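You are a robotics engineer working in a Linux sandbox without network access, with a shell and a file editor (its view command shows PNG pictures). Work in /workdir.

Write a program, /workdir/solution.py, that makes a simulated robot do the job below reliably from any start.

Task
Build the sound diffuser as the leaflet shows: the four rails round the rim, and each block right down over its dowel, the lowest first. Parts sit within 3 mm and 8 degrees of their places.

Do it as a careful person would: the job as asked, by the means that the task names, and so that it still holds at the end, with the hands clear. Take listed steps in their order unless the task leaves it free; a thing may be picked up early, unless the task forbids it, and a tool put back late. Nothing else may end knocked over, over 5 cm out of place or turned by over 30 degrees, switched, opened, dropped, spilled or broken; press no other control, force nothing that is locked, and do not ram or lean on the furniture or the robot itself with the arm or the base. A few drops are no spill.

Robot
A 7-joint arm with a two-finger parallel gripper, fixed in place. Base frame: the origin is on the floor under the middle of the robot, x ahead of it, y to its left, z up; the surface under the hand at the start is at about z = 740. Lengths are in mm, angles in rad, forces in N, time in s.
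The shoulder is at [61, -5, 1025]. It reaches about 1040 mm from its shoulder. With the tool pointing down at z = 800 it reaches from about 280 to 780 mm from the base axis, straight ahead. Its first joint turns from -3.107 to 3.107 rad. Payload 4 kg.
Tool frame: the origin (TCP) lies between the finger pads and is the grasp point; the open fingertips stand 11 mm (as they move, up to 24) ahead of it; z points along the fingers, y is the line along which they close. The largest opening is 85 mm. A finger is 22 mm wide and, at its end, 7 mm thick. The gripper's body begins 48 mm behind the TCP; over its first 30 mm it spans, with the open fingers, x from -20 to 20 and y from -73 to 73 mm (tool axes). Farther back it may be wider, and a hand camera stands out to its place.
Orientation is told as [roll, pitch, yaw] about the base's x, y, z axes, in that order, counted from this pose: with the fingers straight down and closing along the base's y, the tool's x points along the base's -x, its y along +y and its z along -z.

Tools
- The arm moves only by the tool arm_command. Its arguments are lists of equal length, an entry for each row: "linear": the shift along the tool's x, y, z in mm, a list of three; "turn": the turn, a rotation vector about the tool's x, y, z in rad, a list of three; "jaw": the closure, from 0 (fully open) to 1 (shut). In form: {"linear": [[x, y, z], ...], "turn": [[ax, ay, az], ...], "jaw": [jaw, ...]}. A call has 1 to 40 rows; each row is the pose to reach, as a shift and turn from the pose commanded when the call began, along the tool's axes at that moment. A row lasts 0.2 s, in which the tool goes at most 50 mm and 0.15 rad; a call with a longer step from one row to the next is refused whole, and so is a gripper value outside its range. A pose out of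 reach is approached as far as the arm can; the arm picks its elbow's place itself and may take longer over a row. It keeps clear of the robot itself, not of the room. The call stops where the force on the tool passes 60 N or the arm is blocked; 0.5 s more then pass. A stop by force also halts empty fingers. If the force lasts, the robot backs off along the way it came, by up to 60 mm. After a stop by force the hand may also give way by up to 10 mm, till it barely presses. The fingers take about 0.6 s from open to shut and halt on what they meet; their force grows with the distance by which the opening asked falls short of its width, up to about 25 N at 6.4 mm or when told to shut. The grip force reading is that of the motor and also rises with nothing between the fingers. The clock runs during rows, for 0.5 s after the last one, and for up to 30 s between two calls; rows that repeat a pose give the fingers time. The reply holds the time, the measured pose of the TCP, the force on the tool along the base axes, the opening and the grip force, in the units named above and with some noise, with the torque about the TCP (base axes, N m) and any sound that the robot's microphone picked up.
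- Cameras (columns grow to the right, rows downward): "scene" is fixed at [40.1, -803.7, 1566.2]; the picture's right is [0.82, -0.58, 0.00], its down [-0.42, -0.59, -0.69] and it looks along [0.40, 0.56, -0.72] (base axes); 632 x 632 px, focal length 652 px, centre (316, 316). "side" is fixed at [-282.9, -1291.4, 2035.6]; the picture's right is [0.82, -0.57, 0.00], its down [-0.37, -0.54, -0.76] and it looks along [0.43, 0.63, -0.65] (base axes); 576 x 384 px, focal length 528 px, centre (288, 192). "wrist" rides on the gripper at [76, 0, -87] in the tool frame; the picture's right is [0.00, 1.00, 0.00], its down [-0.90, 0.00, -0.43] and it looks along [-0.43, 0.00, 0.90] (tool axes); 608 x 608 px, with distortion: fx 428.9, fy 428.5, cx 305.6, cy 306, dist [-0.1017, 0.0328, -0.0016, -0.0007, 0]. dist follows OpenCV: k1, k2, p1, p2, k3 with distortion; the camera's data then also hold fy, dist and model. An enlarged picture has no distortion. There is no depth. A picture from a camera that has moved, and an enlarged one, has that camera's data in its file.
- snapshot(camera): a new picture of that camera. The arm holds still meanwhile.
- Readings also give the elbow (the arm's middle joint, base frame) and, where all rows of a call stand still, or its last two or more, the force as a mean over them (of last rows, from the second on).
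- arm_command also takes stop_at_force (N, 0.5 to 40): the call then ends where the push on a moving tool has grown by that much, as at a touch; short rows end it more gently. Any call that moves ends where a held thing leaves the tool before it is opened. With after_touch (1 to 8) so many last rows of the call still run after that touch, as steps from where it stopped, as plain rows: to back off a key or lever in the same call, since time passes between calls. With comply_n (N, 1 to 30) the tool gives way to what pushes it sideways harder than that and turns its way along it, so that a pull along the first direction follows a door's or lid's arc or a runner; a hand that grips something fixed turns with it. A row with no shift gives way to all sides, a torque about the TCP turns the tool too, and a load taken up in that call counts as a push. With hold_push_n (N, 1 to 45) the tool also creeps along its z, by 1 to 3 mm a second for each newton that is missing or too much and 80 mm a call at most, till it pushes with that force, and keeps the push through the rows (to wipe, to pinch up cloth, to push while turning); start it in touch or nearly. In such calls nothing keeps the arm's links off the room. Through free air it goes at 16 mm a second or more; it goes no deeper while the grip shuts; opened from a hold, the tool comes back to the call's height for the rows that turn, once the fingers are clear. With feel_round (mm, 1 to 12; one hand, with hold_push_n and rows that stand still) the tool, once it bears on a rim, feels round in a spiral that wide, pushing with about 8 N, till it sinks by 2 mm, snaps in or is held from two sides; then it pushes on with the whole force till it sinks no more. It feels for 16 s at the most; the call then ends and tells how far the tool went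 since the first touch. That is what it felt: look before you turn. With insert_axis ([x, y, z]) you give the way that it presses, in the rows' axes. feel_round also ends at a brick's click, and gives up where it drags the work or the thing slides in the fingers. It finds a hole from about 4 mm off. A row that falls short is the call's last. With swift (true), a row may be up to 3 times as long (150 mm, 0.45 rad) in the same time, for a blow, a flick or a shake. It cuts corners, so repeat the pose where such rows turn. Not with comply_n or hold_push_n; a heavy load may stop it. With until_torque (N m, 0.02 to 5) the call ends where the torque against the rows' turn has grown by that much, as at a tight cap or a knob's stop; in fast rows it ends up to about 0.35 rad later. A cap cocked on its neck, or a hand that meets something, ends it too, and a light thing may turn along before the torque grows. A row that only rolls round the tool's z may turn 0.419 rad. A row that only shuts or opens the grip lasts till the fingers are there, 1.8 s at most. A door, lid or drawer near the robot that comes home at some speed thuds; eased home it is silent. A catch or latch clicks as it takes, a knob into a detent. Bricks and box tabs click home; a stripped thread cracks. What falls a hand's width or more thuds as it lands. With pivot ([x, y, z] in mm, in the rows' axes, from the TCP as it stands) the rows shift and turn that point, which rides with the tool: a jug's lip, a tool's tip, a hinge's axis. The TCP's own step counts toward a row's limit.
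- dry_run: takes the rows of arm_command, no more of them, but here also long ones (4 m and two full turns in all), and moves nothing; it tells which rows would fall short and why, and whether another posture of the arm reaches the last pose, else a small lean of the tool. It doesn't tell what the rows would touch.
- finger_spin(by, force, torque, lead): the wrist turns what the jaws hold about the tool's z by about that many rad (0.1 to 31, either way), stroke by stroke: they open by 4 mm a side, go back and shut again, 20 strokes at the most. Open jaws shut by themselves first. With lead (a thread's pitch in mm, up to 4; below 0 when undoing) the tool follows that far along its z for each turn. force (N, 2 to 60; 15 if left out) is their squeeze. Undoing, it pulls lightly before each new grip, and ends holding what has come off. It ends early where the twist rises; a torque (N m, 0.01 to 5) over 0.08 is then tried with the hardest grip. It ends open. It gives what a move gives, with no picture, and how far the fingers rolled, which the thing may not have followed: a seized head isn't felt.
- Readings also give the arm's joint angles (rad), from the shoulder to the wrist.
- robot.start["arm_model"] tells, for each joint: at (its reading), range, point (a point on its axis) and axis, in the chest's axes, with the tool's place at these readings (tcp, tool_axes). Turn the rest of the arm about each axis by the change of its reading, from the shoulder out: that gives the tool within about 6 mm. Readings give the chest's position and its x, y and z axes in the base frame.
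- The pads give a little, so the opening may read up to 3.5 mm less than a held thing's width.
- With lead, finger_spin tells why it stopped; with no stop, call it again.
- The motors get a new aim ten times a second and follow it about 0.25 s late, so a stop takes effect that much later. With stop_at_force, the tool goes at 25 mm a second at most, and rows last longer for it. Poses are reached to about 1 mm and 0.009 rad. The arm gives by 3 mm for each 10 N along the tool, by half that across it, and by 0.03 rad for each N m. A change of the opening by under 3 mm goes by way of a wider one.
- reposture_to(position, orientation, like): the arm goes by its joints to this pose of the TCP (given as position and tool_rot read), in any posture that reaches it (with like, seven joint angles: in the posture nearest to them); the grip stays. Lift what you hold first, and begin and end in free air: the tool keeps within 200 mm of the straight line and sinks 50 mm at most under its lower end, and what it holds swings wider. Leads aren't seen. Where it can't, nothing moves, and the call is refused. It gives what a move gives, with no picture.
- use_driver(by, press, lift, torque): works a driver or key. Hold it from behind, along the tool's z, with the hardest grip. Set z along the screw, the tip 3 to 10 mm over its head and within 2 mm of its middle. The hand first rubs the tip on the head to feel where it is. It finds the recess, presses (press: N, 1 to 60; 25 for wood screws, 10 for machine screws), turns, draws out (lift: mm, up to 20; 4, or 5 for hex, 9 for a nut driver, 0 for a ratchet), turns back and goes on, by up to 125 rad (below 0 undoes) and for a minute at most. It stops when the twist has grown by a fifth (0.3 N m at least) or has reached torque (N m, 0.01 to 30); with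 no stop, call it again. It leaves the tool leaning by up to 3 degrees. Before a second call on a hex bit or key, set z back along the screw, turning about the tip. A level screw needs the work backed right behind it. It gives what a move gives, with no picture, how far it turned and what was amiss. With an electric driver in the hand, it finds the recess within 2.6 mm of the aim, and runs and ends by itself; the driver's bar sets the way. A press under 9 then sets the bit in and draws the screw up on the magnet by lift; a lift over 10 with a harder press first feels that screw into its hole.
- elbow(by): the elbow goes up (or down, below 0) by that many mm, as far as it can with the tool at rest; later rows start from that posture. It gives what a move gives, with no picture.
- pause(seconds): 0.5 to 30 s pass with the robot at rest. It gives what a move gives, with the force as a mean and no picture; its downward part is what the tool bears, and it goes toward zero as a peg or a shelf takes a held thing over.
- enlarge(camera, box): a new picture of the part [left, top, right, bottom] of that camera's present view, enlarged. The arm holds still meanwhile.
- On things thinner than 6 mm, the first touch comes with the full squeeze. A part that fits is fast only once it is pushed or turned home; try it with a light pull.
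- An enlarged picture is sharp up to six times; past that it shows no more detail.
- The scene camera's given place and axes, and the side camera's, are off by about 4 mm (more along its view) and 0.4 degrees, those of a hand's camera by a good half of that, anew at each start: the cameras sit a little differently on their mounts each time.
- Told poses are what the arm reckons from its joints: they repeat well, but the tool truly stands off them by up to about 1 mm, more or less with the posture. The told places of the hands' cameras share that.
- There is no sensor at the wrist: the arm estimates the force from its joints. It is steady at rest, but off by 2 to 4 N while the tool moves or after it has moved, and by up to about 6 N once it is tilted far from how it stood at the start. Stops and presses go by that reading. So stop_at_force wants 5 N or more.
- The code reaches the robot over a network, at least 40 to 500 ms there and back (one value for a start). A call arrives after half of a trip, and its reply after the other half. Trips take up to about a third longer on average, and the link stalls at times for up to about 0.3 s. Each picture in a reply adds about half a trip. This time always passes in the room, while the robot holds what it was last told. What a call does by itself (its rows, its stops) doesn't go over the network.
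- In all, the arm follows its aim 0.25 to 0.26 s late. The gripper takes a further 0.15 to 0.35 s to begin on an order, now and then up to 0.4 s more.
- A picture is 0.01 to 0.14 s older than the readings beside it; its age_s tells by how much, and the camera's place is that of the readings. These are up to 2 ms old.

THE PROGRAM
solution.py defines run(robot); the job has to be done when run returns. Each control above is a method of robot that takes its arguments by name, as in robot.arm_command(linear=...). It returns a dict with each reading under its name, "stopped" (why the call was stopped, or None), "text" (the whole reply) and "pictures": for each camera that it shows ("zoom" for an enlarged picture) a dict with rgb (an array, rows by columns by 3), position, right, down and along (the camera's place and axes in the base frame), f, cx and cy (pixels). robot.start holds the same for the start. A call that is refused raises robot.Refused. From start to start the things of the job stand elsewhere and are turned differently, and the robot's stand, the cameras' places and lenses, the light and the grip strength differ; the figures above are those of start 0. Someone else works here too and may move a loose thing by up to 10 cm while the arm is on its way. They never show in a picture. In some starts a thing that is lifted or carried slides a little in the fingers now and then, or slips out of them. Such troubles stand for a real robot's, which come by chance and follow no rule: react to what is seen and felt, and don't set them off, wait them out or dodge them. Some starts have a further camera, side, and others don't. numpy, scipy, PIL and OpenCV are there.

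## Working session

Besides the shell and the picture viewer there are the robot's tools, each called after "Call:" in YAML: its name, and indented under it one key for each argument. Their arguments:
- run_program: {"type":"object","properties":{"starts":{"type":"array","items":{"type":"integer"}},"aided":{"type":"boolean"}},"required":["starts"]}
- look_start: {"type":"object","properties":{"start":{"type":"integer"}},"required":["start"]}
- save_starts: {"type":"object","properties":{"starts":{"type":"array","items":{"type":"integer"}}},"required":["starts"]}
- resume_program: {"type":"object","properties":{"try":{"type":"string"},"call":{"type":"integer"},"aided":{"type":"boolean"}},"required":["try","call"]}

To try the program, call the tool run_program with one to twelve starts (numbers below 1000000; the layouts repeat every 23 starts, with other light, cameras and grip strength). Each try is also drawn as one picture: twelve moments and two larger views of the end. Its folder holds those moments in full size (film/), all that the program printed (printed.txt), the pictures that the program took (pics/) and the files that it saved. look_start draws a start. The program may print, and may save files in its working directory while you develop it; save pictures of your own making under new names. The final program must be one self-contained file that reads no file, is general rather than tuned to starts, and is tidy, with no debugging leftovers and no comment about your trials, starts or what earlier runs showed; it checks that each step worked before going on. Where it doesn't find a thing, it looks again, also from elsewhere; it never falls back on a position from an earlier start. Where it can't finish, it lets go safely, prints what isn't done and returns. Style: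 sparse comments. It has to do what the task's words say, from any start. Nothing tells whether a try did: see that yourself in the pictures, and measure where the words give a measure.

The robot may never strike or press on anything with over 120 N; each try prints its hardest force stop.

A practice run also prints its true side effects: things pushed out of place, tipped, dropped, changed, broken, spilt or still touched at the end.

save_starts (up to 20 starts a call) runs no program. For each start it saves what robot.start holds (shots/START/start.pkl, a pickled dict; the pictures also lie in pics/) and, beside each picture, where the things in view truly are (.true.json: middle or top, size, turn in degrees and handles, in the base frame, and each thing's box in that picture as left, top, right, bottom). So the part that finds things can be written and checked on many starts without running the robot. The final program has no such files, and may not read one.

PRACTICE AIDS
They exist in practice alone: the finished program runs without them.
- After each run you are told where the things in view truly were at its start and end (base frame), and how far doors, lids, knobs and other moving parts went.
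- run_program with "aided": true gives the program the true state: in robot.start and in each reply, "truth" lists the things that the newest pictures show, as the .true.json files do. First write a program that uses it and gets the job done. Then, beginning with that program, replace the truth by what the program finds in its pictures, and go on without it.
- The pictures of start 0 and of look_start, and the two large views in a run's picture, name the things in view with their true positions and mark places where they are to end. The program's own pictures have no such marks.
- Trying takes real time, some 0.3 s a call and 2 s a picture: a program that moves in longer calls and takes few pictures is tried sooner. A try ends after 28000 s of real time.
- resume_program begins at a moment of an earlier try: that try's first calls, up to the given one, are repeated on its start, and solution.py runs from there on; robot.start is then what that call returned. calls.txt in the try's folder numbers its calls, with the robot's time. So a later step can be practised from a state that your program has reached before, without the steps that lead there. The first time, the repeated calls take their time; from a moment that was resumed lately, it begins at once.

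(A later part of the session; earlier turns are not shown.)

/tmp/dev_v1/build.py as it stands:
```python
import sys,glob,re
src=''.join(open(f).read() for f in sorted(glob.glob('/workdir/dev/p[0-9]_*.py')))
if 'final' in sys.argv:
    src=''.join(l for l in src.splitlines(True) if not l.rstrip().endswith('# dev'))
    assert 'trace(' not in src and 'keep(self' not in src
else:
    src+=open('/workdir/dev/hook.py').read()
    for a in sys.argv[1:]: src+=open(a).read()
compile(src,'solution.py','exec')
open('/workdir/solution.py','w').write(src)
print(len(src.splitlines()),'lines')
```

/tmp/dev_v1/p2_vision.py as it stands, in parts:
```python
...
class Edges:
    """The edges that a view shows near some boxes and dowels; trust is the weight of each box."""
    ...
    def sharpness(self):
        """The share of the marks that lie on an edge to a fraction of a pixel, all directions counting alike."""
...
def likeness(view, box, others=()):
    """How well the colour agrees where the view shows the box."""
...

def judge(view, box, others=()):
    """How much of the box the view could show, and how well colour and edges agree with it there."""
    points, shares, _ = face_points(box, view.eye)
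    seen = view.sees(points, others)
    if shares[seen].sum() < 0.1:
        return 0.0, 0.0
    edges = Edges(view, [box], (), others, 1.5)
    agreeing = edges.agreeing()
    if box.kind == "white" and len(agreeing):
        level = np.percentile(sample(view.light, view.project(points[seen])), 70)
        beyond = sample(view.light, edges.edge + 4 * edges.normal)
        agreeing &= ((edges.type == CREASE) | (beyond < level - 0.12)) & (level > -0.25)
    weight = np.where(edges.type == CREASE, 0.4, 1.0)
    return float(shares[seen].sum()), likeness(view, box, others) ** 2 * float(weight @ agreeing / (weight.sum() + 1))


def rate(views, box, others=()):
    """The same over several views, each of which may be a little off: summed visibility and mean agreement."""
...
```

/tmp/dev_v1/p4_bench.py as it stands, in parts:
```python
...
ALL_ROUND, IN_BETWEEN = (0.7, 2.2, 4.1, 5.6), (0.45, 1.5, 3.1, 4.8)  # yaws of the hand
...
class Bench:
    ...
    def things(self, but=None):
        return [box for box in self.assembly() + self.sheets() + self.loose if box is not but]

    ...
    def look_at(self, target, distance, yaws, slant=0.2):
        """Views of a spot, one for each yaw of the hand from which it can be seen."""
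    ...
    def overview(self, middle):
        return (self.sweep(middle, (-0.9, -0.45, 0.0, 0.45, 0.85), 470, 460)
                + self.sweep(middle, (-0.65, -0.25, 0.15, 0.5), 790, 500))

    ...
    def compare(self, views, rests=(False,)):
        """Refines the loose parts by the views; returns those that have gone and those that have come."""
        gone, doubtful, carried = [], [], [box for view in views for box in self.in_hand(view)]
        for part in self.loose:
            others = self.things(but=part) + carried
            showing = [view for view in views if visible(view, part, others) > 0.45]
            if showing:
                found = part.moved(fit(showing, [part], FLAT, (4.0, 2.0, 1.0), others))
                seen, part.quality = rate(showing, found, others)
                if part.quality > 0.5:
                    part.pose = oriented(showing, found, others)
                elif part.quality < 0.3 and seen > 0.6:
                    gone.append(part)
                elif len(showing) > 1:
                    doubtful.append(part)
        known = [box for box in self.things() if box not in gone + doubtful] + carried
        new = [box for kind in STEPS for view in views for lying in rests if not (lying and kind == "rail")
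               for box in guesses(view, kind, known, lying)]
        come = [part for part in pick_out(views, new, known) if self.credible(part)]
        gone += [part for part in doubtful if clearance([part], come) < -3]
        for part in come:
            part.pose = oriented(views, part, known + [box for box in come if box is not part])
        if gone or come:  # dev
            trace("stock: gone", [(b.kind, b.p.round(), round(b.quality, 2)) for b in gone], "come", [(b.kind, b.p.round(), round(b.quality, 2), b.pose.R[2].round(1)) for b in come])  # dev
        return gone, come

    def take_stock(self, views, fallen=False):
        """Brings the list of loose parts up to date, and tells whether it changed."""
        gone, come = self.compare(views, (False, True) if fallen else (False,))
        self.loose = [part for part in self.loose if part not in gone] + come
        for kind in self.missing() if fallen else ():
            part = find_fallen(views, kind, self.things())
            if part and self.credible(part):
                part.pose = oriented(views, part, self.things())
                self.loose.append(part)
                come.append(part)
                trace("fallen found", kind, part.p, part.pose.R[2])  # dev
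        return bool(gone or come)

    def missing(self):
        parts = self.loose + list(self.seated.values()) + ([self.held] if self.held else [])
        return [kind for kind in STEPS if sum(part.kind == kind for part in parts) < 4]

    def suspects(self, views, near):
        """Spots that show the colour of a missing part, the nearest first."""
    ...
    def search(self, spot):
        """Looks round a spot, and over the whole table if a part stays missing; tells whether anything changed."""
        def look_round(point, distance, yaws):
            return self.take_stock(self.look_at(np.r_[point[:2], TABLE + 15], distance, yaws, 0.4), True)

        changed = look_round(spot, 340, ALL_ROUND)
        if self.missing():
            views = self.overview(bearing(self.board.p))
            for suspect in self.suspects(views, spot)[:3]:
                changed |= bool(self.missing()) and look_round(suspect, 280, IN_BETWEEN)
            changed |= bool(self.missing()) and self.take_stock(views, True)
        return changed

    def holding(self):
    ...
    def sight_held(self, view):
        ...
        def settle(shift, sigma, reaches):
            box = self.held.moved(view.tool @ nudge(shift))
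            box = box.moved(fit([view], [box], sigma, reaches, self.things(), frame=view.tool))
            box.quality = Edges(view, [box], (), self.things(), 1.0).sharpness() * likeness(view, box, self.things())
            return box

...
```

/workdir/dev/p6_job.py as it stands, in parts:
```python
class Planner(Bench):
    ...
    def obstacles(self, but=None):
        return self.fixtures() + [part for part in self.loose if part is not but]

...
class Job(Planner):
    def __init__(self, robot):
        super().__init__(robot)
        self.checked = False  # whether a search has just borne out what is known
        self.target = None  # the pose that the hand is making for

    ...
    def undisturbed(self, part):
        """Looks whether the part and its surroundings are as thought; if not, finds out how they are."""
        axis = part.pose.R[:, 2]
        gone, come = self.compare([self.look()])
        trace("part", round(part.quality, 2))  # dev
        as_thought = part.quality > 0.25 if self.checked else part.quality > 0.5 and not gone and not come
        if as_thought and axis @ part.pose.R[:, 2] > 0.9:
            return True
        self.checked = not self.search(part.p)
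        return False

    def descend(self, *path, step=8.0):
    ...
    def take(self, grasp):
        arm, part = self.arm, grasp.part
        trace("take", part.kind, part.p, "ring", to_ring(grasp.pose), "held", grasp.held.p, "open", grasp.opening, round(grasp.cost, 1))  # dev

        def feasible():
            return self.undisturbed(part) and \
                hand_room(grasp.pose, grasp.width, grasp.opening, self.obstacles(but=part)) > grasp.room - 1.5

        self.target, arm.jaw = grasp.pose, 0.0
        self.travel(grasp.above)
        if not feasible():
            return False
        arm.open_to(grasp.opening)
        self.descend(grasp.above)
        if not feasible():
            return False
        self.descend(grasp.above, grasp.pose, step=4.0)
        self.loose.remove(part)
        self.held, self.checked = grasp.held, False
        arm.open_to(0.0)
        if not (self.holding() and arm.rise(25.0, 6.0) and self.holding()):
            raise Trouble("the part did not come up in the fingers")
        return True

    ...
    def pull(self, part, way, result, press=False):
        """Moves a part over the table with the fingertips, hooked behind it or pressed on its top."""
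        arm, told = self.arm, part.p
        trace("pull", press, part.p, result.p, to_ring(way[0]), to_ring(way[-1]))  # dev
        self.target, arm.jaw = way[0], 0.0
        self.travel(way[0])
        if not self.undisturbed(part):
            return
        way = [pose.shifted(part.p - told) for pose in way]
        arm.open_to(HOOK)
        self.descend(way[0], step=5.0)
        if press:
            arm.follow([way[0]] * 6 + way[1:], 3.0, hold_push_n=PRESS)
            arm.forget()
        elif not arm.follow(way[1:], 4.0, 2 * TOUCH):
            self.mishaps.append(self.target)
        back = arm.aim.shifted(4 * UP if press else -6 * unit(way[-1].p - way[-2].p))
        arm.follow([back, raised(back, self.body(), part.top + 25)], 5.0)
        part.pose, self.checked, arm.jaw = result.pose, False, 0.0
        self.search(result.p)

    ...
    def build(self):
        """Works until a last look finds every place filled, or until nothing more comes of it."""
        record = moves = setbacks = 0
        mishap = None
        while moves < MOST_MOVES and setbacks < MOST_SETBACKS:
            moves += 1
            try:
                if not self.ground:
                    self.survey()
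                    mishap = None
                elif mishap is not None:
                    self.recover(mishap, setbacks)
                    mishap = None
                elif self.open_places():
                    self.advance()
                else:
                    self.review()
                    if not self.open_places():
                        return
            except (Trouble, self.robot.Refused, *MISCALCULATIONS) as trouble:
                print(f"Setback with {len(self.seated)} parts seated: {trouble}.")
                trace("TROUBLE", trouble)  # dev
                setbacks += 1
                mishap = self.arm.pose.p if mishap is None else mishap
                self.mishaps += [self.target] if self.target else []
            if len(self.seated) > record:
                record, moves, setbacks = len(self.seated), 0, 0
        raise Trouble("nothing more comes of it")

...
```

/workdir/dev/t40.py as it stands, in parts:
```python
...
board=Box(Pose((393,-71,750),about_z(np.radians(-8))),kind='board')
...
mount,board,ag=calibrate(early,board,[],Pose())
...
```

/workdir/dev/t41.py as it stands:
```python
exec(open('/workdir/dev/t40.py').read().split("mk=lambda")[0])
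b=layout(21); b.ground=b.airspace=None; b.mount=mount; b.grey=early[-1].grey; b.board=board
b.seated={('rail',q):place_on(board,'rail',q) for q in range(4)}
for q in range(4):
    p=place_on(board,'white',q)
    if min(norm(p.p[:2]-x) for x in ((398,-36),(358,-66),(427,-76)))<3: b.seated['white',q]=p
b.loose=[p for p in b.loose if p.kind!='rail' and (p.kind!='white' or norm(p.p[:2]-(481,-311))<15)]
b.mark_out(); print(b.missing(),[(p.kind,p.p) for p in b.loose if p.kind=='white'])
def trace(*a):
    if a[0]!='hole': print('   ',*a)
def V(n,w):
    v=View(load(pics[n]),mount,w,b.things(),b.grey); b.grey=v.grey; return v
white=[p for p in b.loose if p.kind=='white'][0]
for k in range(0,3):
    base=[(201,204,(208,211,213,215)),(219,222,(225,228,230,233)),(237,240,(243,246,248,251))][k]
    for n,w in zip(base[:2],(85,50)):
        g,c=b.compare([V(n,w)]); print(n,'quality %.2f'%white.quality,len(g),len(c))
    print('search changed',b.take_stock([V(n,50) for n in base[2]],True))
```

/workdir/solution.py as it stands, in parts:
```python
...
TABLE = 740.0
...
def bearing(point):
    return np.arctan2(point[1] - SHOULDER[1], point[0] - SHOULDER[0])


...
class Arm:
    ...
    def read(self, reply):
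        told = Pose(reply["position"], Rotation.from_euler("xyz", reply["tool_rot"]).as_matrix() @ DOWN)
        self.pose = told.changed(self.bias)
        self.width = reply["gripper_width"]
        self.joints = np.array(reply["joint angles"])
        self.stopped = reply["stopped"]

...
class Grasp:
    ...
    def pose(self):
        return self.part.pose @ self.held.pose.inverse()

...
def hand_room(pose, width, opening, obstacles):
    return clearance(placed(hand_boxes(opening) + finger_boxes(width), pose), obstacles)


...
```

```bash
cd /workdir; python3 - <<'E'
def edit(f,pairs):
    p='/workdir/dev/'+f; s=open(p).read()
    for a,b in pairs:
        assert s.count(a)==1,(f,a,s.count(a)); s=s.replace(a,b)
    open(p,'w').write(s)
edit('p2_vision.py',[
('''def judge(view, box, others=()):''','''def crispness(view, box, others):
    """How exactly the box lies on edges of the picture, where the colour agrees."""
    return Edges(view, [box], (), others, 1.0).sharpness() * likeness(view, box, others)


def judge(view, box, others=()):'''),
])
edit('p4_bench.py',[
("""                seen, part.quality = rate(showing, found, others)
""","""                seen, part.quality = rate(showing, found, others)
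                if part.kind == "white" and part.quality < 0.5:  # in shadow it is no brighter than the table
                    crisp = np.mean([crispness(view, found, others) for view in showing])
                    part.quality = crisp if crisp > 0.7 else part.quality
"""),
("""            box.quality = Edges(view, [box], (), self.things(), 1.0).sharpness() * likeness(view, box, self.things())
""","""            box.quality = crispness(view, box, self.things())
"""),
('''        """Looks round a spot, and over the whole table if a part stays missing; tells whether anything changed."""
        def look_round(point, distance, yaws):
            return self.take_stock(self.look_at(np.r_[point[:2], TABLE + 15], distance, yaws, 0.4), True)

        changed = look_round(spot, 340, ALL_ROUND)
        if self.missing():
            views = self.overview(bearing(self.board.p))
            for suspect in self.suspects(views, spot)[:3]:
                changed |= bool(self.missing()) and look_round(suspect, 280, IN_BETWEEN)
            changed |= bool(self.missing()) and self.take_stock(views, True)
        return changed
''','''        """Looks round a spot, and over the whole table if a part stays missing."""
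        def look_round(point, distance, yaws):
            self.take_stock(self.look_at(np.r_[point[:2], TABLE + 15], distance, yaws, 0.4), True)

        look_round(spot, 340, ALL_ROUND)
        if self.missing():
            views = self.overview(bearing(self.board.p))
            for suspect in self.suspects(views, spot)[:3]:
                if self.missing():
                    look_round(suspect, 280, IN_BETWEEN)
            if self.missing():
                self.take_stock(views, True)
'''),
('''"""Brings the list of loose parts up to date, and tells whether it changed."""''','''"""Brings the list of loose parts up to date."""'''),
("""                come.append(part)
""",""),
("""        return bool(gone or come)
""",""),
])
edit('p6_job.py',[
("""        self.checked = False  # whether a search has just borne out what is known
""","""        self.borne_out = []  # parts, once for each search that has just found them where they were thought to be
"""),
('''        """Looks whether the part and its surroundings are as thought; if not, finds out how they are."""
        axis = part.pose.R[:, 2]
''','''        """Looks whether the part and its surroundings are as thought; if not, finds out how they are.

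        The more often a search from all sides has borne the part out, the less this one look counts against it.
        """
        axis, searches = part.pose.R[:, 2], self.borne_out.count(part)
'''),
("""        as_thought = part.quality > 0.25 if self.checked else part.quality > 0.5 and not gone and not come
""","""        as_thought = (part.quality > 0.5 and not gone and not come, part.quality > 0.25, True)[min(searches, 2)]
"""),
("""        self.checked = not self.search(part.p)
        return False
""","""        if searches:
            self.mishaps.append(self.target)
        self.search(part.p)
        if part in self.loose and part.quality > 0.5:
            self.borne_out.append(part)
        return False
"""),
("""            return self.undisturbed(part) and \\
                hand_room(grasp.pose, grasp.width, grasp.opening, self.obstacles(but=part)) > grasp.room - 1.5
""","""            if not self.undisturbed(part):
                return False
            if hand_room(grasp.pose, grasp.width, grasp.opening, self.obstacles(but=part)) < grasp.room - 1.5:
                self.mishaps.append(self.target)
                return False
            return True
"""),
("self.held, self.checked = grasp.held, False","self.held, self.borne_out = grasp.held, []"),
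("part.pose, self.checked, arm.jaw = result.pose, False, 0.0","part.pose, self.borne_out, arm.jaw = result.pose, [], 0.0"),
("""        self.checked = False
        if self.held or""","""        self.borne_out = []
        if self.held or"""),
("""parts seated: {trouble}.")""","""parts seated: {trouble}.", self.arm.stopped or "")"""),
])
E
grep -n "checked\|= self.search\|= self.take_stock\|if self.search\|not self.search" dev/p*.py; python3 dev/t41.py; python3 dev/build.py final; awk 'length>120{print FILENAME": "FNR": "length}' solution.py; diff /tmp/final_v1.py solution.py
```

```text
[] [('white', array([ 481. , -311. ,  752.5]))]
201 quality 0.87 0 0
204 quality 0.77 0 0
search changed None
219 quality 0.94 0 0
222 quality 0.87 0 0
search changed None
237 quality 0.87 0 0
240 quality 0.89 0 0
search changed None
2115 lines
623a624,628
> def crispness(view, box, others):
>     """How exactly the box lies on edges of the picture, where the colour agrees."""
>     return Edges(view, [box], (), others, 1.0).sharpness() * likeness(view, box, others)
> 
> 
1313a1319,1321
>                 if part.kind == "white" and part.quality < 0.5:  # in shadow it is no brighter than the table
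>                     crisp = np.mean([crispness(view, found, others) for view in showing])
>                     part.quality = crisp if crisp > 0.7 else part.quality
1330c1338
<         """Brings the list of loose parts up to date, and tells whether it changed."""
---
>         """Brings the list of loose parts up to date."""
1338,1339d1345
<                 come.append(part)
<         return bool(gone or come)
1356c1362
<         """Looks round a spot, and over the whole table if a part stays missing; tells whether anything changed."""
---
>         """Looks round a spot, and over the whole table if a part stays missing."""
1358c1364
<             return self.take_stock(self.look_at(np.r_[point[:2], TABLE + 15], distance, yaws, 0.4), True)
---
>             self.take_stock(self.look_at(np.r_[point[:2], TABLE + 15], distance, yaws, 0.4), True)
1360c1366
<         changed = look_round(spot, 340, ALL_ROUND)
---
>         look_round(spot, 340, ALL_ROUND)
1364,1366c1370,1373
<                 changed |= bool(self.missing()) and look_round(suspect, 280, IN_BETWEEN)
<             changed |= bool(self.missing()) and self.take_stock(views, True)
<         return changed
---
>                 if self.missing():
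>                     look_round(suspect, 280, IN_BETWEEN)
>             if self.missing():
>                 self.take_stock(views, True)
1376c1383
<             box.quality = Edges(view, [box], (), self.things(), 1.0).sharpness() * likeness(view, box, self.things())
---
>             box.quality = crispness(view, box, self.things())
1824c1831
<         self.checked = False  # whether a search has just borne out what is known
---
>         self.borne_out = []  # parts, once for each search that has just found them where they were thought to be
1881,1882c1888,1892
<         """Looks whether the part and its surroundings are as thought; if not, finds out how they are."""
<         axis = part.pose.R[:, 2]
---
>         """Looks whether the part and its surroundings are as thought; if not, finds out how they are.
> 
>         The more often a search from all sides has borne the part out, the less this one look counts against it.
>         """
>         axis, searches = part.pose.R[:, 2], self.borne_out.count(part)
1884c1894
<         as_thought = part.quality > 0.25 if self.checked else part.quality > 0.5 and not gone and not come
---
>         as_thought = (part.quality > 0.5 and not gone and not come, part.quality > 0.25, True)[min(searches, 2)]
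1887c1897,1901
<         self.checked = not self.search(part.p)
---
>         if searches:
>             self.mishaps.append(self.target)
>         self.search(part.p)
>         if part in self.loose and part.quality > 0.5:
>             self.borne_out.append(part)
1899,1900c1913,1918
<             return self.undisturbed(part) and \
<                 hand_room(grasp.pose, grasp.width, grasp.opening, self.obstacles(but=part)) > grasp.room - 1.5
---
>             if not self.undisturbed(part):
>                 return False
>             if hand_room(grasp.pose, grasp.width, grasp.opening, self.obstacles(but=part)) < grasp.room - 1.5:
>                 self.mishaps.append(self.target)
>                 return False
>             return True
1912c1930
<         self.held, self.checked = grasp.held, False
---
>         self.held, self.borne_out = grasp.held, []
2017c2035
<         part.pose, self.checked, arm.jaw = result.pose, False, 0.0
---
>         part.pose, self.borne_out, arm.jaw = result.pose, [], 0.0
2039c2057
<         self.checked = False
---
>         self.borne_out = []
2066c2084
<                 print(f"Setback with {len(self.seated)} parts seated: {trouble}.")
---
>                 print(f"Setback with {len(self.seated)} parts seated: {trouble}.", self.arm.stopped or "")
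```

```bash
cd /workdir; python3 dev/verify.py 025_start126,518,-186,-102 025_start128,504,-224,-95 025_start132,612,-180,-90 025_start133,628,-54,-90 025_start134,502,-242,86
```

```text
025_start126 cal 0.89 t xy0.4 z+0.0 -0deg q0.83 | t xy0.7 z+0.0 -0deg q0.87 | t xy0.6 z+0.3 -0deg q0.80 | t xy0.5 z+0.3 +0deg q0.72 | b xy0.4 z-0.1 -0deg q0.82 | b xy0.2 z+0.3 -0deg q0.86 | b xy0.6 z+0.3 +0deg q0.78 | b xy0.4 z+0.8 -0deg q0.81
025_start128 cal 0.91 t xy0.6 z+0.2 -0deg q0.66 | t xy0.4 z+0.2 +0deg q0.89 | t xy0.4 z+0.3 -0deg q0.83 | t xy0.5 z+0.3 +0deg q0.64 | b xy0.4 z+0.2 -0deg q0.81 | b xy0.2 z+0.4 -0deg q0.78 | b xy0.5 z+0.5 +0deg q0.80 | b xy0.3 z+0.5 +0deg q0.81
025_start132 cal 0.93 t xy0.1 z+0.0 +0deg q0.79 | t xy0.3 z+0.2 -0deg q0.80 | t xy0.5 z+0.3 -0deg q0.82 | t xy0.7 z+0.3 -0deg q0.64 | b xy0.3 z+0.4 -0deg q0.79 | b xy0.1 z+0.1 +0deg q0.87 | b xy0.7 z+0.3 +0deg q0.79 | b xy0.7 z+0.5 -0deg q0.81
025_start133 cal 0.91 t xy0.2 z+0.0 +0deg q0.84 | t xy0.4 z+0.3 -0deg q0.88 | t xy0.7 z+0.1 -0deg q0.78 | t xy0.5 z+0.2 -0deg q0.71 | b xy0.3 z+0.7 -0deg q0.86 | b xy0.2 z-0.1 -0deg q0.80 | b xy0.6 z+0.5 -1deg q0.79 | b xy0.6 z-0.1 -1deg q0.79
025_start134 cal 0.91 t xy0.9 z+0.2 -0deg q0.81 | t xy1.0 z+0.4 -0deg q0.61 | t xy0.4 z+0.1 -0deg q0.70 | t xy0.6 z+0.1 +0deg q0.88 | b xy0.2 z+0.3 -0deg q0.77 | b xy0.3 z+0.6 +0deg q0.87 | b xy0.6 z+0.0 +0deg q0.83 | b xy0.5 z+0.3 -0deg q0.81
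```

View /workdir/runs/025_start128/film.png

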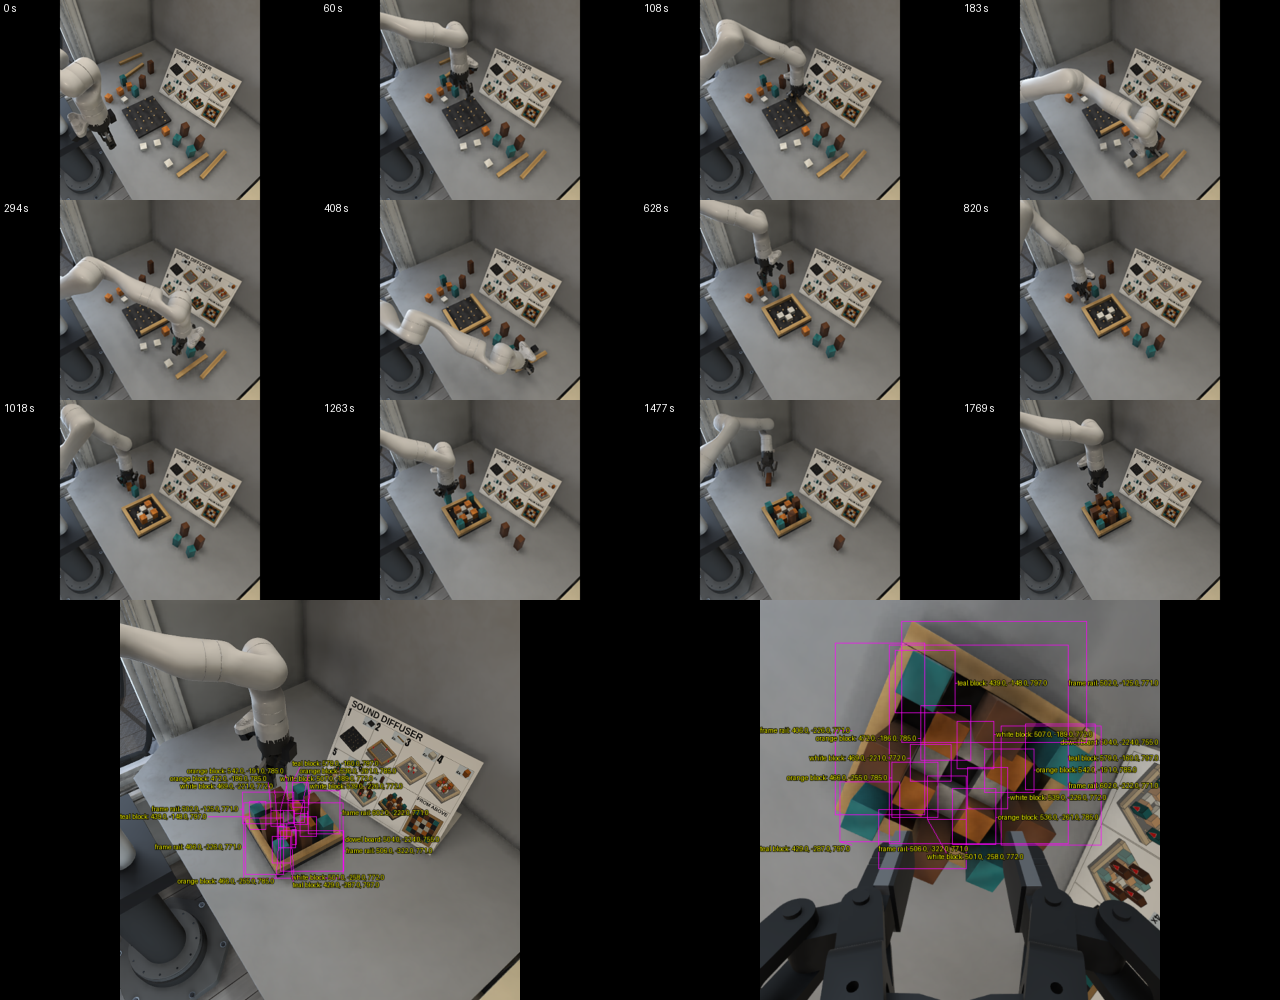

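```bash
cd /workdir; ls; wc -l solution.py; python3 -c "import ast;ast.parse(open('solution.py').read());print('ok')"; ls runs 2>/dev/null | tail -20
```

```text
dev
pics
runs
shots
solution.py
start0
view
2115 solution.py
ok
018_start47
018_start50
019_start47
019_start50
020_start49
020_start52
021_start52
022_start52
023_start129
023_start135
024_start117
024_start120
024_start123
024_start125
025_start126
025_start128
025_start132
025_start133
025_start134
025_start136
```

Call:
run_program:
  starts: [136,137,124]

```text
start 136: the program ran to its end; ended at 902 s after 454 calls; force stops 0; side effects: none; picture: runs/026_start136/film.png
truly, at the start (base frame, mm): dowel board middle [393.0, -71.0, 755.0], turned -8.0 degrees; frame rail middle [442.0, -544.0, 751.0], turned -161.0 degrees; frame rail middle [516.0, -461.0, 751.0], turned 2.0 degrees; frame rail middle [512.0, 299.0, 751.0], turned -2.0 degrees; frame rail middle [488.0, 393.0, 751.0], turned -1.0 degrees; white block middle [476.0, -249.0, 752.0], turned -77.0 degrees; white block middle [407.0, -243.0, 752.0], turned -64.0 degrees; white block middle [444.0, 85.0, 752.0], turned -92.0 degrees; white block middle [481.0, -311.0, 752.0], turned -95.0 degrees; orange block middle [395.0, 170.0, 765.0], turned -101.0 degrees; orange block middle [570.0, -173.0, 765.0], turned -108.0 degrees; orange block middle [598.0, 188.0, 765.0], turned -92.0 degrees; orange block middle [447.0, 210.0, 765.0], turned -90.0 degrees; teal block middle [537.0, -307.0, 777.0], turned -87.0 degrees; teal block middle [602.0, 75.0, 777.0], turned 160.0 degrees; teal block middle [418.0, -333.0, 777.0], turned -107.0 degrees
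truly, at the end (base frame, mm): dowel board middle [393.0, -70.0, 755.0], turned -9.0 degrees; frame rail middle [398.0, 29.0, 771.0], turned 171.0 degrees; frame rail middle [491.0, -75.0, 771.0], turned -99.0 degrees; frame rail middle [388.0, -168.0, 771.0], turned 171.0 degrees; frame rail middle [294.0, -64.0, 771.0], turned 81.0 degrees; white block middle [398.0, -35.0, 772.0], turned 81.0 degrees; white block middle [359.0, -64.0, 772.0], turned -9.0 degrees; white block middle [427.0, -75.0, 772.0], turned -9.0 degrees; white block middle [388.0, -104.0, 772.0], turned 171.0 degrees; orange block middle [422.0, -109.0, 785.0], turned -99.0 degrees; orange block middle [353.0, -99.0, 785.0], turned 171.0 degrees; orange block middle [364.0, -29.0, 785.0], turned 81.0 degrees; orange block middle [433.0, -41.0, 785.0], turned -9.0 degrees; teal block middle [334.0, 10.0, 797.0], turned -9.0 degrees; teal block middle [313.0, -128.0, 797.0], turned 81.0 degrees; teal block middle [451.0, -150.0, 797.0], turned -99.0 degrees
All 20 parts are seated.

start 137: the program ran to its end; ended at 1147 s after 509 calls; force stops 0; side effects: none; picture: runs/026_start137/film.png
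truly, at the start (base frame, mm): dowel board middle [563.0, -15.0, 755.0], turned -86.0 degrees; frame rail middle [613.0, -464.0, 751.0], turned 3.0 degrees; frame rail middle [498.0, -405.0, 751.0], turned -9.0 degrees; frame rail middle [599.0, 376.0, 751.0], turned -7.0 degrees; frame rail middle [673.0, 486.0, 751.0], turned -173.0 degrees; white block middle [398.0, -194.0, 752.0], turned 130.0 degrees; white block middle [434.0, -273.0, 752.0], turned -85.0 degrees; white block middle [360.0, 47.0, 752.0], turned -42.0 degrees; white block middle [344.0, -330.0, 752.0], turned -67.0 degrees; orange block middle [359.0, 190.0, 765.0], turned -77.0 degrees; orange block middle [533.0, -207.0, 765.0], turned 33.0 degrees; orange block middle [543.0, 257.0, 765.0], turned -95.0 degrees; orange block middle [466.0, 203.0, 765.0], turned 120.0 degrees; teal block middle [610.0, -198.0, 777.0], turned -102.0 degrees; teal block middle [528.0, 152.0, 777.0], turned -80.0 degrees; teal block middle [570.0, -282.0, 777.0], turned -58.0 degrees
truly, at the end (base frame, mm): dowel board middle [563.0, -15.0, 755.0], turned -86.0 degrees; frame rail middle [466.0, -31.0, 771.0], turned 94.0 degrees; frame rail middle [580.0, -112.0, 771.0], turned -177.0 degrees; frame rail middle [661.0, 1.0, 771.0], turned -86.0 degrees; frame rail middle [548.0, 82.0, 771.0], turned 3.0 degrees; white block middle [529.0, -17.0, 772.0], turned 93.0 degrees; white block middle [598.0, -13.0, 772.0], turned 4.0 degrees; white block middle [562.0, 20.0, 772.0], turned -86.0 degrees; white block middle [566.0, -50.0, 772.0], turned -177.0 degrees; orange block middle [601.0, -48.0, 785.0], turned -86.0 degrees; orange block middle [527.0, 17.0, 785.0], turned 95.0 degrees; orange block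 middle [531.0, -52.0, 785.0], turned -178.0 degrees; orange block middle [596.0, 22.0, 785.0], turned -86.0 degrees; teal block middle [489.0, 50.0, 797.0], turned 3.0 degrees; teal block middle [629.0, 59.0, 797.0], turned 3.0 degrees; teal block middle [498.0, -89.0, 797.0], turned -86.0 degrees
Setback with 0 parts seated: the part does not go down. stopped in row 14: the force on the tool changed by as much as was asked; the commanded pose now lies on the row's line, as far along as the tool got
All 20 parts are seated.

start 124: the program ran to its end; ended at 962 s after 469 calls; force stops 0; side effects: none; picture: runs/026_start124/film.png
truly, at the start (base frame, mm): dowel board middle [490.0, 84.0, 755.0], turned -2.0 degrees; frame rail middle [696.0, -376.0, 751.0], turned -1.0 degrees; frame rail middle [481.0, -351.0, 751.0], turned 11.0 degrees; frame rail middle [508.0, 463.0, 751.0], turned 8.0 degrees; frame rail middle [535.0, 582.0, 751.0], turned -146.0 degrees; white block middle [548.0, -66.0, 752.0], turned -85.0 degrees; white block middle [364.0, -126.0, 752.0], turned -84.0 degrees; white block middle [452.0, 246.0, 752.0], turned -83.0 degrees; white block middle [578.0, -276.0, 752.0], turned -125.0 degrees; orange block middle [401.0, 323.0, 765.0], turned -68.0 degrees; orange block middle [678.0, -103.0, 765.0], turned -103.0 degrees; orange block middle [557.0, 305.0, 765.0], turned -96.0 degrees; orange block middle [350.0, 251.0, 765.0], turned -54.0 degrees; teal block middle [421.0, -157.0, 777.0], turned -94.0 degrees; teal block middle [551.0, 242.0, 777.0], turned 148.0 degrees; teal block middle [593.0, -176.0, 777.0], turned -85.0 degrees
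truly, at the end (base frame, mm): dowel board middle [490.0, 84.0, 755.0], turned -2.0 degrees; frame rail middle [392.0, 76.0, 771.0], turned -92.0 degrees; frame rail middle [498.0, -14.0, 771.0], turned -2.0 degrees; frame rail middle [589.0, 91.0, 771.0], turned 89.0 degrees; frame rail middle [483.0, 182.0, 771.0], turned 178.0 degrees; white block middle [490.0, 49.0, 772.0], turned -92.0 degrees; white block middle [525.0, 83.0, 772.0], turned -92.0 degrees; white block middle [456.0, 85.0, 772.0], turned -92.0 degrees; white block middle [492.0, 119.0, 772.0], turned -1.0 degrees; orange block middle [524.0, 48.0, 785.0], turned -1.0 degrees; orange block middle [455.0, 50.0, 785.0], turned -1.0 degrees; orange block middle [457.0, 120.0, 785.0], turned -93.0 degrees; orange block middle [527.0, 118.0, 785.0], turned 86.0 degrees; teal block middle [563.0, 151.0, 797.0], turned -2.0 degrees; teal block middle [558.0, 12.0, 797.0], turned 178.0 degrees; teal block middle [422.0, 156.0, 797.0], turned 88.0 degrees
Setback with 11 parts seated: the hand was stopped as it rose. stopped in row 5: the held thing left the tool; the commanded pose is now the measured one
All 20 parts are seated.
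```

View /workdir/runs/026_start136/film.png

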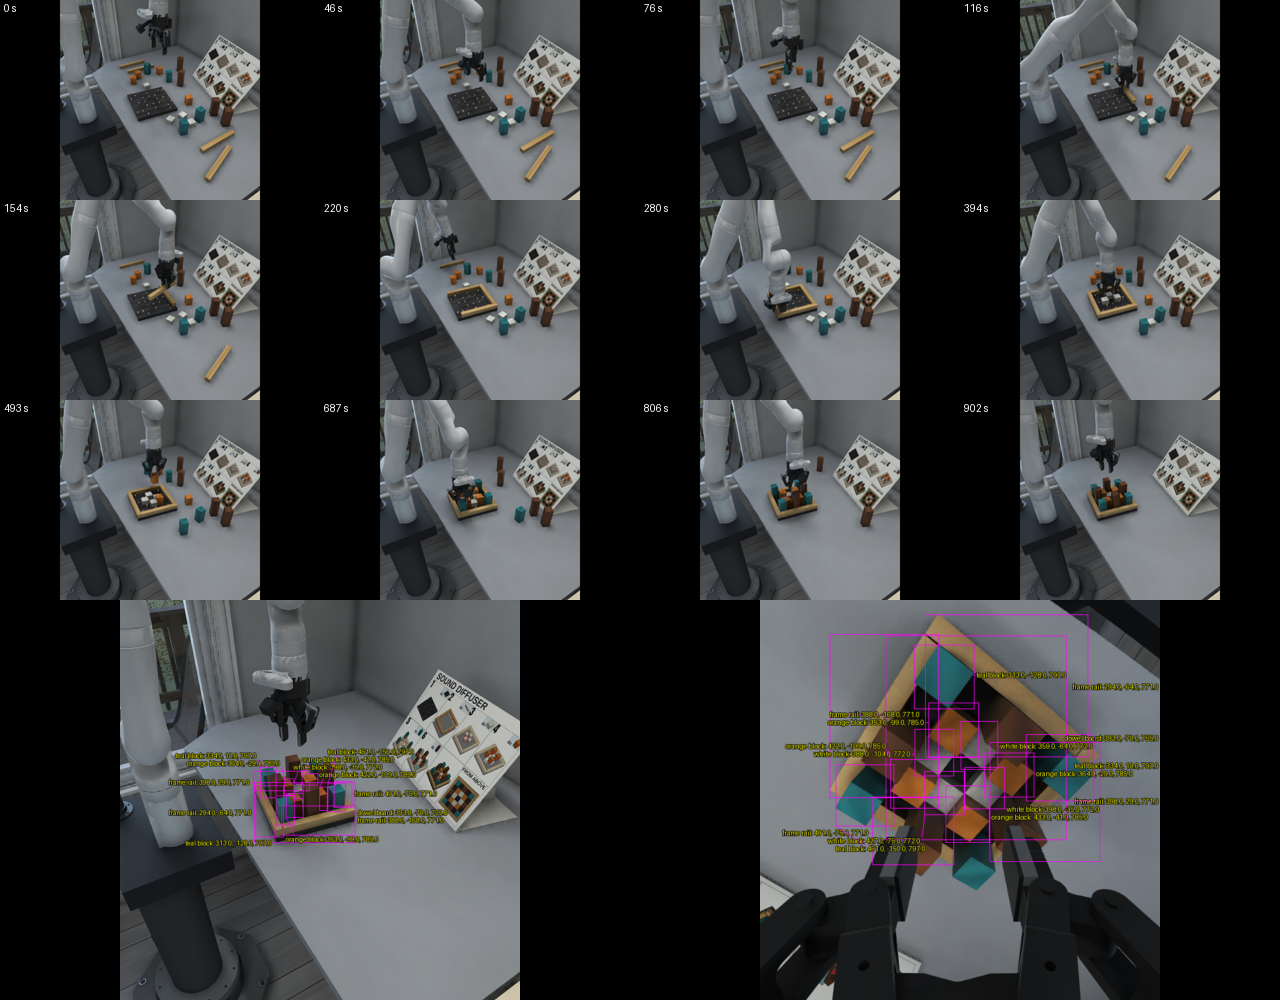

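```bash
cd /workdir; python3 dev/verify.py 026_start136,393,-70,-9 026_start137,563,-15,-86 026_start124,490,84,-2; ls start0/pics
```

```text
026_start136 cal 0.89 t xy0.3 z-0.0 +0deg q0.87 | t xy0.4 z+0.2 -0deg q0.83 | t xy0.1 z+0.2 -0deg q0.81 | t xy0.3 z-0.1 +0deg q0.82 | b xy0.3 z-0.1 -0deg q0.84 | b xy0.3 z+0.1 +0deg q0.82 | b xy0.7 z-0.0 +0deg q0.77 | b xy0.4 z+0.2 +0deg q0.87
026_start137 cal 0.88 t xy0.4 z-0.0 +0deg q0.84 | t xy0.5 z+0.1 -0deg q0.89 | t xy0.4 z+0.1 -0deg q0.76 | t xy0.2 z+0.1 -0deg q0.65 | b xy0.4 z-0.1 +0deg q0.87 | b xy0.3 z+0.0 +0deg q0.81 | b xy0.4 z+0.2 +0deg q0.83 | b xy0.3 z+0.3 -0deg q0.77
026_start124 cal 0.89 t xy0.9 z+0.2 -0deg q0.78 | t xy0.1 z+0.4 -0deg q0.69 | t xy0.3 z+0.5 -0deg q0.80 | t xy0.1 z+0.0 +0deg q0.85 | b xy0.3 z+0.3 -1deg q0.83 | b xy0.4 z+0.3 +0deg q0.80 | b xy0.3 z+0.5 -0deg q0.82 | b xy0.6 z+0.2 -0deg q0.84
000_scene.json
000_scene.png
000_side.json
000_side.png
000_wrist.json
000_wrist.png
```

Call:
run_program:
  starts: [127,130,131,115,116]

```text
start 127: the program ran to its end; ended at 1321 s after 581 calls; force stops 0; side effects: none; picture: runs/027_start127/film.png
truly, at the start (base frame, mm): dowel board middle [567.0, -291.0, 755.0], turned -93.0 degrees; frame rail middle [544.0, -758.0, 751.0], turned -146.0 degrees; frame rail middle [601.0, -656.0, 751.0], turned -176.0 degrees; frame rail middle [551.0, 98.0, 751.0], turned 6.0 degrees; frame rail middle [681.0, 176.0, 751.0], turned 3.0 degrees; white block middle [452.0, -461.0, 752.0], turned -57.0 degrees; white block middle [389.0, -489.0, 752.0], turned -150.0 degrees; white block middle [404.0, -277.0, 752.0], turned -175.0 degrees; white block middle [421.0, -559.0, 752.0], turned -54.0 degrees; orange block middle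 [435.0, -124.0, 765.0], turned -102.0 degrees; orange block middle [540.0, -478.0, 765.0], turned -85.0 degrees; orange block middle [484.0, -46.0, 765.0], turned -65.0 degrees; orange block middle [401.0, -26.0, 765.0], turned 38.0 degrees; teal block middle [533.0, -536.0, 777.0], turned -100.0 degrees; teal block middle [566.0, -90.0, 777.0], turned -86.0 degrees; teal block middle [535.0, -593.0, 777.0], turned -109.0 degrees
truly, at the end (base frame, mm): dowel board middle [567.0, -291.0, 755.0], turned -93.0 degrees; frame rail middle [562.0, -193.0, 771.0], turned 177.0 degrees; frame rail middle [469.0, -297.0, 771.0], turned -93.0 degrees; frame rail middle [666.0, -285.0, 771.0], turned -93.0 degrees; frame rail middle [572.0, -389.0, 771.0], turned -3.0 degrees; white block middle [568.0, -256.0, 772.0], turned 88.0 degrees; white block middle [565.0, -326.0, 772.0], turned 177.0 degrees; white block middle [602.0, -292.0, 772.0], turned 177.0 degrees; white block middle [532.0, -290.0, 772.0], turned -93.0 degrees; orange block middle [604.0, -258.0, 785.0], turned -93.0 degrees; orange block middle [534.0, -254.0, 785.0], turned -3.0 degrees; orange block middle [531.0, -324.0, 785.0], turned -92.0 degrees; orange block middle [601.0, -328.0, 785.0], turned -3.0 degrees; teal block middle [500.0, -218.0, 797.0], turned -2.0 degrees; teal block middle [640.0, -224.0, 797.0], turned -3.0 degrees; teal block middle [494.0, -358.0, 797.0], turned -3.0 degrees
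All 20 parts are seated.

start 130: the program ran to its end; ended at 953 s after 466 calls; force stops 0; side effects: none; picture: runs/027_start130/film.png
truly, at the start (base frame, mm): dowel board middle [455.0, -465.0, 755.0], turned -134.0 degrees; frame rail middle [51.0, -622.0, 751.0], turned -49.0 degrees; frame rail middle [238.0, -766.0, 751.0], turned -51.0 degrees; frame rail middle [683.0, -129.0, 751.0], turned -44.0 degrees; frame rail middle [722.0, -90.0, 751.0], turned -45.0 degrees; white block middle [270.0, -404.0, 752.0], turned -112.0 degrees; white block middle [216.0, -504.0, 752.0], turned -158.0 degrees; white block middle [410.0, -176.0, 752.0], turned 12.0 degrees; white block middle [164.0, -461.0, 752.0], turned -166.0 degrees; orange block middle [573.0, -185.0, 765.0], turned -111.0 degrees; orange block middle [318.0, -540.0, 765.0], turned -139.0 degrees; orange block middle [498.0, -263.0, 765.0], turned -124.0 degrees; orange block middle [512.0, -101.0, 765.0], turned -118.0 degrees; teal block middle [290.0, -633.0, 777.0], turned -146.0 degrees; teal block middle [385.0, -314.0, 777.0], turned -154.0 degrees; teal block middle [263.0, -573.0, 777.0], turned -112.0 degrees
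truly, at the end (base frame, mm): dowel board middle [455.0, -465.0, 755.0], turned -134.0 degrees; frame rail middle [378.0, -404.0, 771.0], turned -134.0 degrees; frame rail middle [394.0, -543.0, 771.0], turned -45.0 degrees; frame rail middle [532.0, -527.0, 771.0], turned -134.0 degrees; frame rail middle [516.0, -388.0, 771.0], turned -44.0 degrees; white block middle [430.0, -441.0, 772.0], turned 135.0 degrees; white block middle [431.0, -490.0, 772.0], turned 135.0 degrees; white block middle [480.0, -490.0, 772.0], turned 46.0 degrees; white block middle [479.0, -440.0, 772.0], turned -45.0 degrees; orange block middle [406.0, -466.0, 785.0], turned 135.0 degrees; orange block middle [454.0, -416.0, 785.0], turned -44.0 degrees; orange block middle [504.0, -465.0, 785.0], turned -42.0 degrees; orange block middle [455.0, -515.0, 785.0], turned 135.0 degrees; teal block middle [454.0, -366.0, 797.0], turned -45.0 degrees; teal block middle [554.0, -464.0, 797.0], turned -44.0 degrees; teal block middle [456.0, -565.0, 797.0], turned 136.0 degrees
All 20 parts are seated.

start 131: the program ran to its end; ended at 1177 s after 543 calls; force stops 0; side effects: none; picture: runs/027_start131/film.png
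truly, at the start (base frame, mm): dowel board middle [651.0, -77.0, 755.0], turned -105.0 degrees; frame rail middle [552.0, -605.0, 751.0], turned -158.0 degrees; frame rail middle [439.0, -475.0, 751.0], turned 159.0 degrees; frame rail middle [609.0, 304.0, 751.0], turned -3.0 degrees; frame rail middle [607.0, 377.0, 751.0], turned 0.0 degrees; white block middle [429.0, -170.0, 752.0], turned -75.0 degrees; white block middle [404.0, -256.0, 752.0], turned -81.0 degrees; white block middle [398.0, -29.0, 752.0], turned -138.0 degrees; white block middle [483.0, -363.0, 752.0], turned -110.0 degrees; orange block middle [597.0, 220.0, 765.0], turned -94.0 degrees; orange block middle [637.0, -258.0, 765.0], turned -86.0 degrees; orange block middle [614.0, 134.0, 765.0], turned -97.0 degrees; orange block middle [517.0, 253.0, 765.0], turned 15.0 degrees; teal block middle [579.0, -319.0, 777.0], turned -75.0 degrees; teal block middle [543.0, 105.0, 777.0], turned -93.0 degrees; teal block middle [640.0, -413.0, 777.0], turned 163.0 degrees
truly, at the end (base frame, mm): dowel board middle [651.0, -77.0, 755.0], turned -105.0 degrees; frame rail middle [666.0, 20.0, 771.0], turned 165.0 degrees; frame rail middle [748.0, -92.0, 771.0], turned -105.0 degrees; frame rail middle [636.0, -174.0, 771.0], turned -15.0 degrees; frame rail middle [553.0, -62.0, 771.0], turned 76.0 degrees; white block middle [642.0, -111.0, 772.0], turned -104.0 degrees; white block middle [660.0, -43.0, 772.0], turned 75.0 degrees; white block middle [617.0, -68.0, 772.0], turned 165.0 degrees; white block middle [684.0, -86.0, 772.0], turned -104.0 degrees; orange block middle [626.0, -34.0, 785.0], turned -15.0 degrees; orange block middle [609.0, -102.0, 785.0], turned -104.0 degrees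; orange block middle [676.0, -119.0, 785.0], turned 166.0 degrees; orange block middle [693.0, -52.0, 785.0], turned 78.0 degrees; teal block middle [601.0, 8.0, 797.0], turned 76.0 degrees; teal block middle [701.0, -162.0, 797.0], turned -105.0 degrees; teal block middle [566.0, -127.0, 797.0], turned 76.0 degrees
Setback with 3 parts seated: the part does not go down. stopped in row 13: the force on the tool changed by as much as was asked; the commanded pose now lies on the row's line, as far along as the tool got
Setback with 3 parts seated: the hand was stopped on its way. 
All 20 parts are seated.

start 115: the program ran to its end; ended at 1240 s after 502 calls; force stops 0; side effects: none; picture: runs/027_start115/film.png
truly, at the start (base frame, mm): dowel board middle [477.0, -146.0, 755.0], turned 96.0 degrees; frame rail middle [535.0, -617.0, 751.0], turned 9.0 degrees; frame rail middle [473.0, -506.0, 751.0], turned -4.0 degrees; frame rail middle [543.0, 257.0, 751.0], turned 1.0 degrees; frame rail middle [604.0, 344.0, 751.0], turned 6.0 degrees; white block middle [531.0, -315.0, 752.0], turned -71.0 degrees; white block middle [430.0, -382.0, 752.0], turned -106.0 degrees; white block middle [451.0, 40.0, 752.0], turned 52.0 degrees; white block middle [364.0, -392.0, 752.0], turned -101.0 degrees; orange block middle [392.0, 81.0, 765.0], turned -98.0 degrees; orange block middle [629.0, -171.0, 765.0], turned -83.0 degrees; orange block middle [540.0, 155.0, 765.0], turned -83.0 degrees; orange block middle [465.0, 120.0, 765.0], turned -157.0 degrees; teal block middle [677.0, -337.0, 777.0], turned -46.0 degrees; teal block middle [522.0, 50.0, 777.0], turned 138.0 degrees; teal block middle [640.0, -454.0, 777.0], turned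 -93.0 degrees
truly, at the end (base frame, mm): dowel board middle [477.0, -146.0, 755.0], turned 96.0 degrees; frame rail middle [457.0, -50.0, 771.0], turned 6.0 degrees; frame rail middle [497.0, -243.0, 771.0], turned -174.0 degrees; frame rail middle [574.0, -126.0, 771.0], turned 96.0 degrees; frame rail middle [380.0, -166.0, 771.0], turned 96.0 degrees; white block middle [474.0, -112.0, 772.0], turned 96.0 degrees; white block middle [511.0, -143.0, 772.0], turned -84.0 degrees; white block middle [480.0, -181.0, 772.0], turned 6.0 degrees; white block middle [442.0, -149.0, 772.0], turned -174.0 degrees; orange block middle [515.0, -177.0, 785.0], turned -174.0 degrees; orange block middle [439.0, -115.0, 785.0], turned 7.0 degrees; orange block middle [446.0, -184.0, 785.0], turned -84.0 degrees; orange block middle [508.0, -108.0, 785.0], turned 6.0 degrees; teal block middle [414.0, -223.0, 797.0], turned -84.0 degrees; teal block middle [554.0, -208.0, 797.0], turned 96.0 degrees; teal block middle [400.0, -84.0, 797.0], turned 96.0 degrees
All 20 parts are seated.

start 116: the program ran to its end; ended at 1020 s after 508 calls; force stops 0; side effects: none; picture: runs/027_start116/film.png
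truly, at the start (base frame, mm): dowel board middle [611.0, -180.0, 755.0], turned -90.0 degrees; frame rail middle [612.0, -691.0, 751.0], turned 117.0 degrees; frame rail middle [595.0, -556.0, 751.0], turned -6.0 degrees; frame rail middle [631.0, 197.0, 751.0], turned -4.0 degrees; frame rail middle [526.0, 281.0, 751.0], turned -19.0 degrees; white block middle [409.0, -252.0, 752.0], turned 14.0 degrees; white block middle [521.0, -336.0, 752.0], turned -82.0 degrees; white block middle [421.0, -171.0, 752.0], turned 65.0 degrees; white block middle [377.0, -402.0, 752.0], turned -131.0 degrees; orange block middle [418.0, 8.0, 765.0], turned -114.0 degrees; orange block middle [650.0, -339.0, 765.0], turned -87.0 degrees; orange block middle [610.0, 72.0, 765.0], turned -89.0 degrees; orange block middle [490.0, 26.0, 765.0], turned -74.0 degrees; teal block middle [650.0, -401.0, 777.0], turned -105.0 degrees; teal block middle [572.0, 2.0, 777.0], turned -87.0 degrees; teal block middle [589.0, -419.0, 777.0], turned -110.0 degrees
truly, at the end (base frame, mm): dowel board middle [612.0, -180.0, 755.0], turned -90.0 degrees; frame rail middle [602.0, -82.0, 771.0], turned 0.0 degrees; frame rail middle [514.0, -189.0, 771.0], turned 90.0 degrees; frame rail middle [621.0, -278.0, 771.0], turned 180.0 degrees; frame rail middle [710.0, -170.0, 771.0], turned -90.0 degrees; white block middle [577.0, -180.0, 772.0], turned 0.0 degrees; white block middle [612.0, -215.0, 772.0], turned -90.0 degrees; white block middle [646.0, -180.0, 772.0], turned 90.0 degrees; white block middle [612.0, -145.0, 772.0], turned 0.0 degrees; orange block middle [646.0, -215.0, 785.0], turned -90.0 degrees; orange block middle [577.0, -145.0, 785.0], turned 3.0 degrees; orange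 block middle [577.0, -214.0, 785.0], turned -91.0 degrees; orange block middle [647.0, -145.0, 785.0], turned 1.0 degrees; teal block middle [542.0, -110.0, 797.0], turned 0.0 degrees; teal block middle [681.0, -250.0, 797.0], turned 0.0 degrees; teal block middle [542.0, -250.0, 797.0], turned 180.0 degrees
Setback with 2 parts seated: the part did not come up in the fingers. 
All 20 parts are seated.
```

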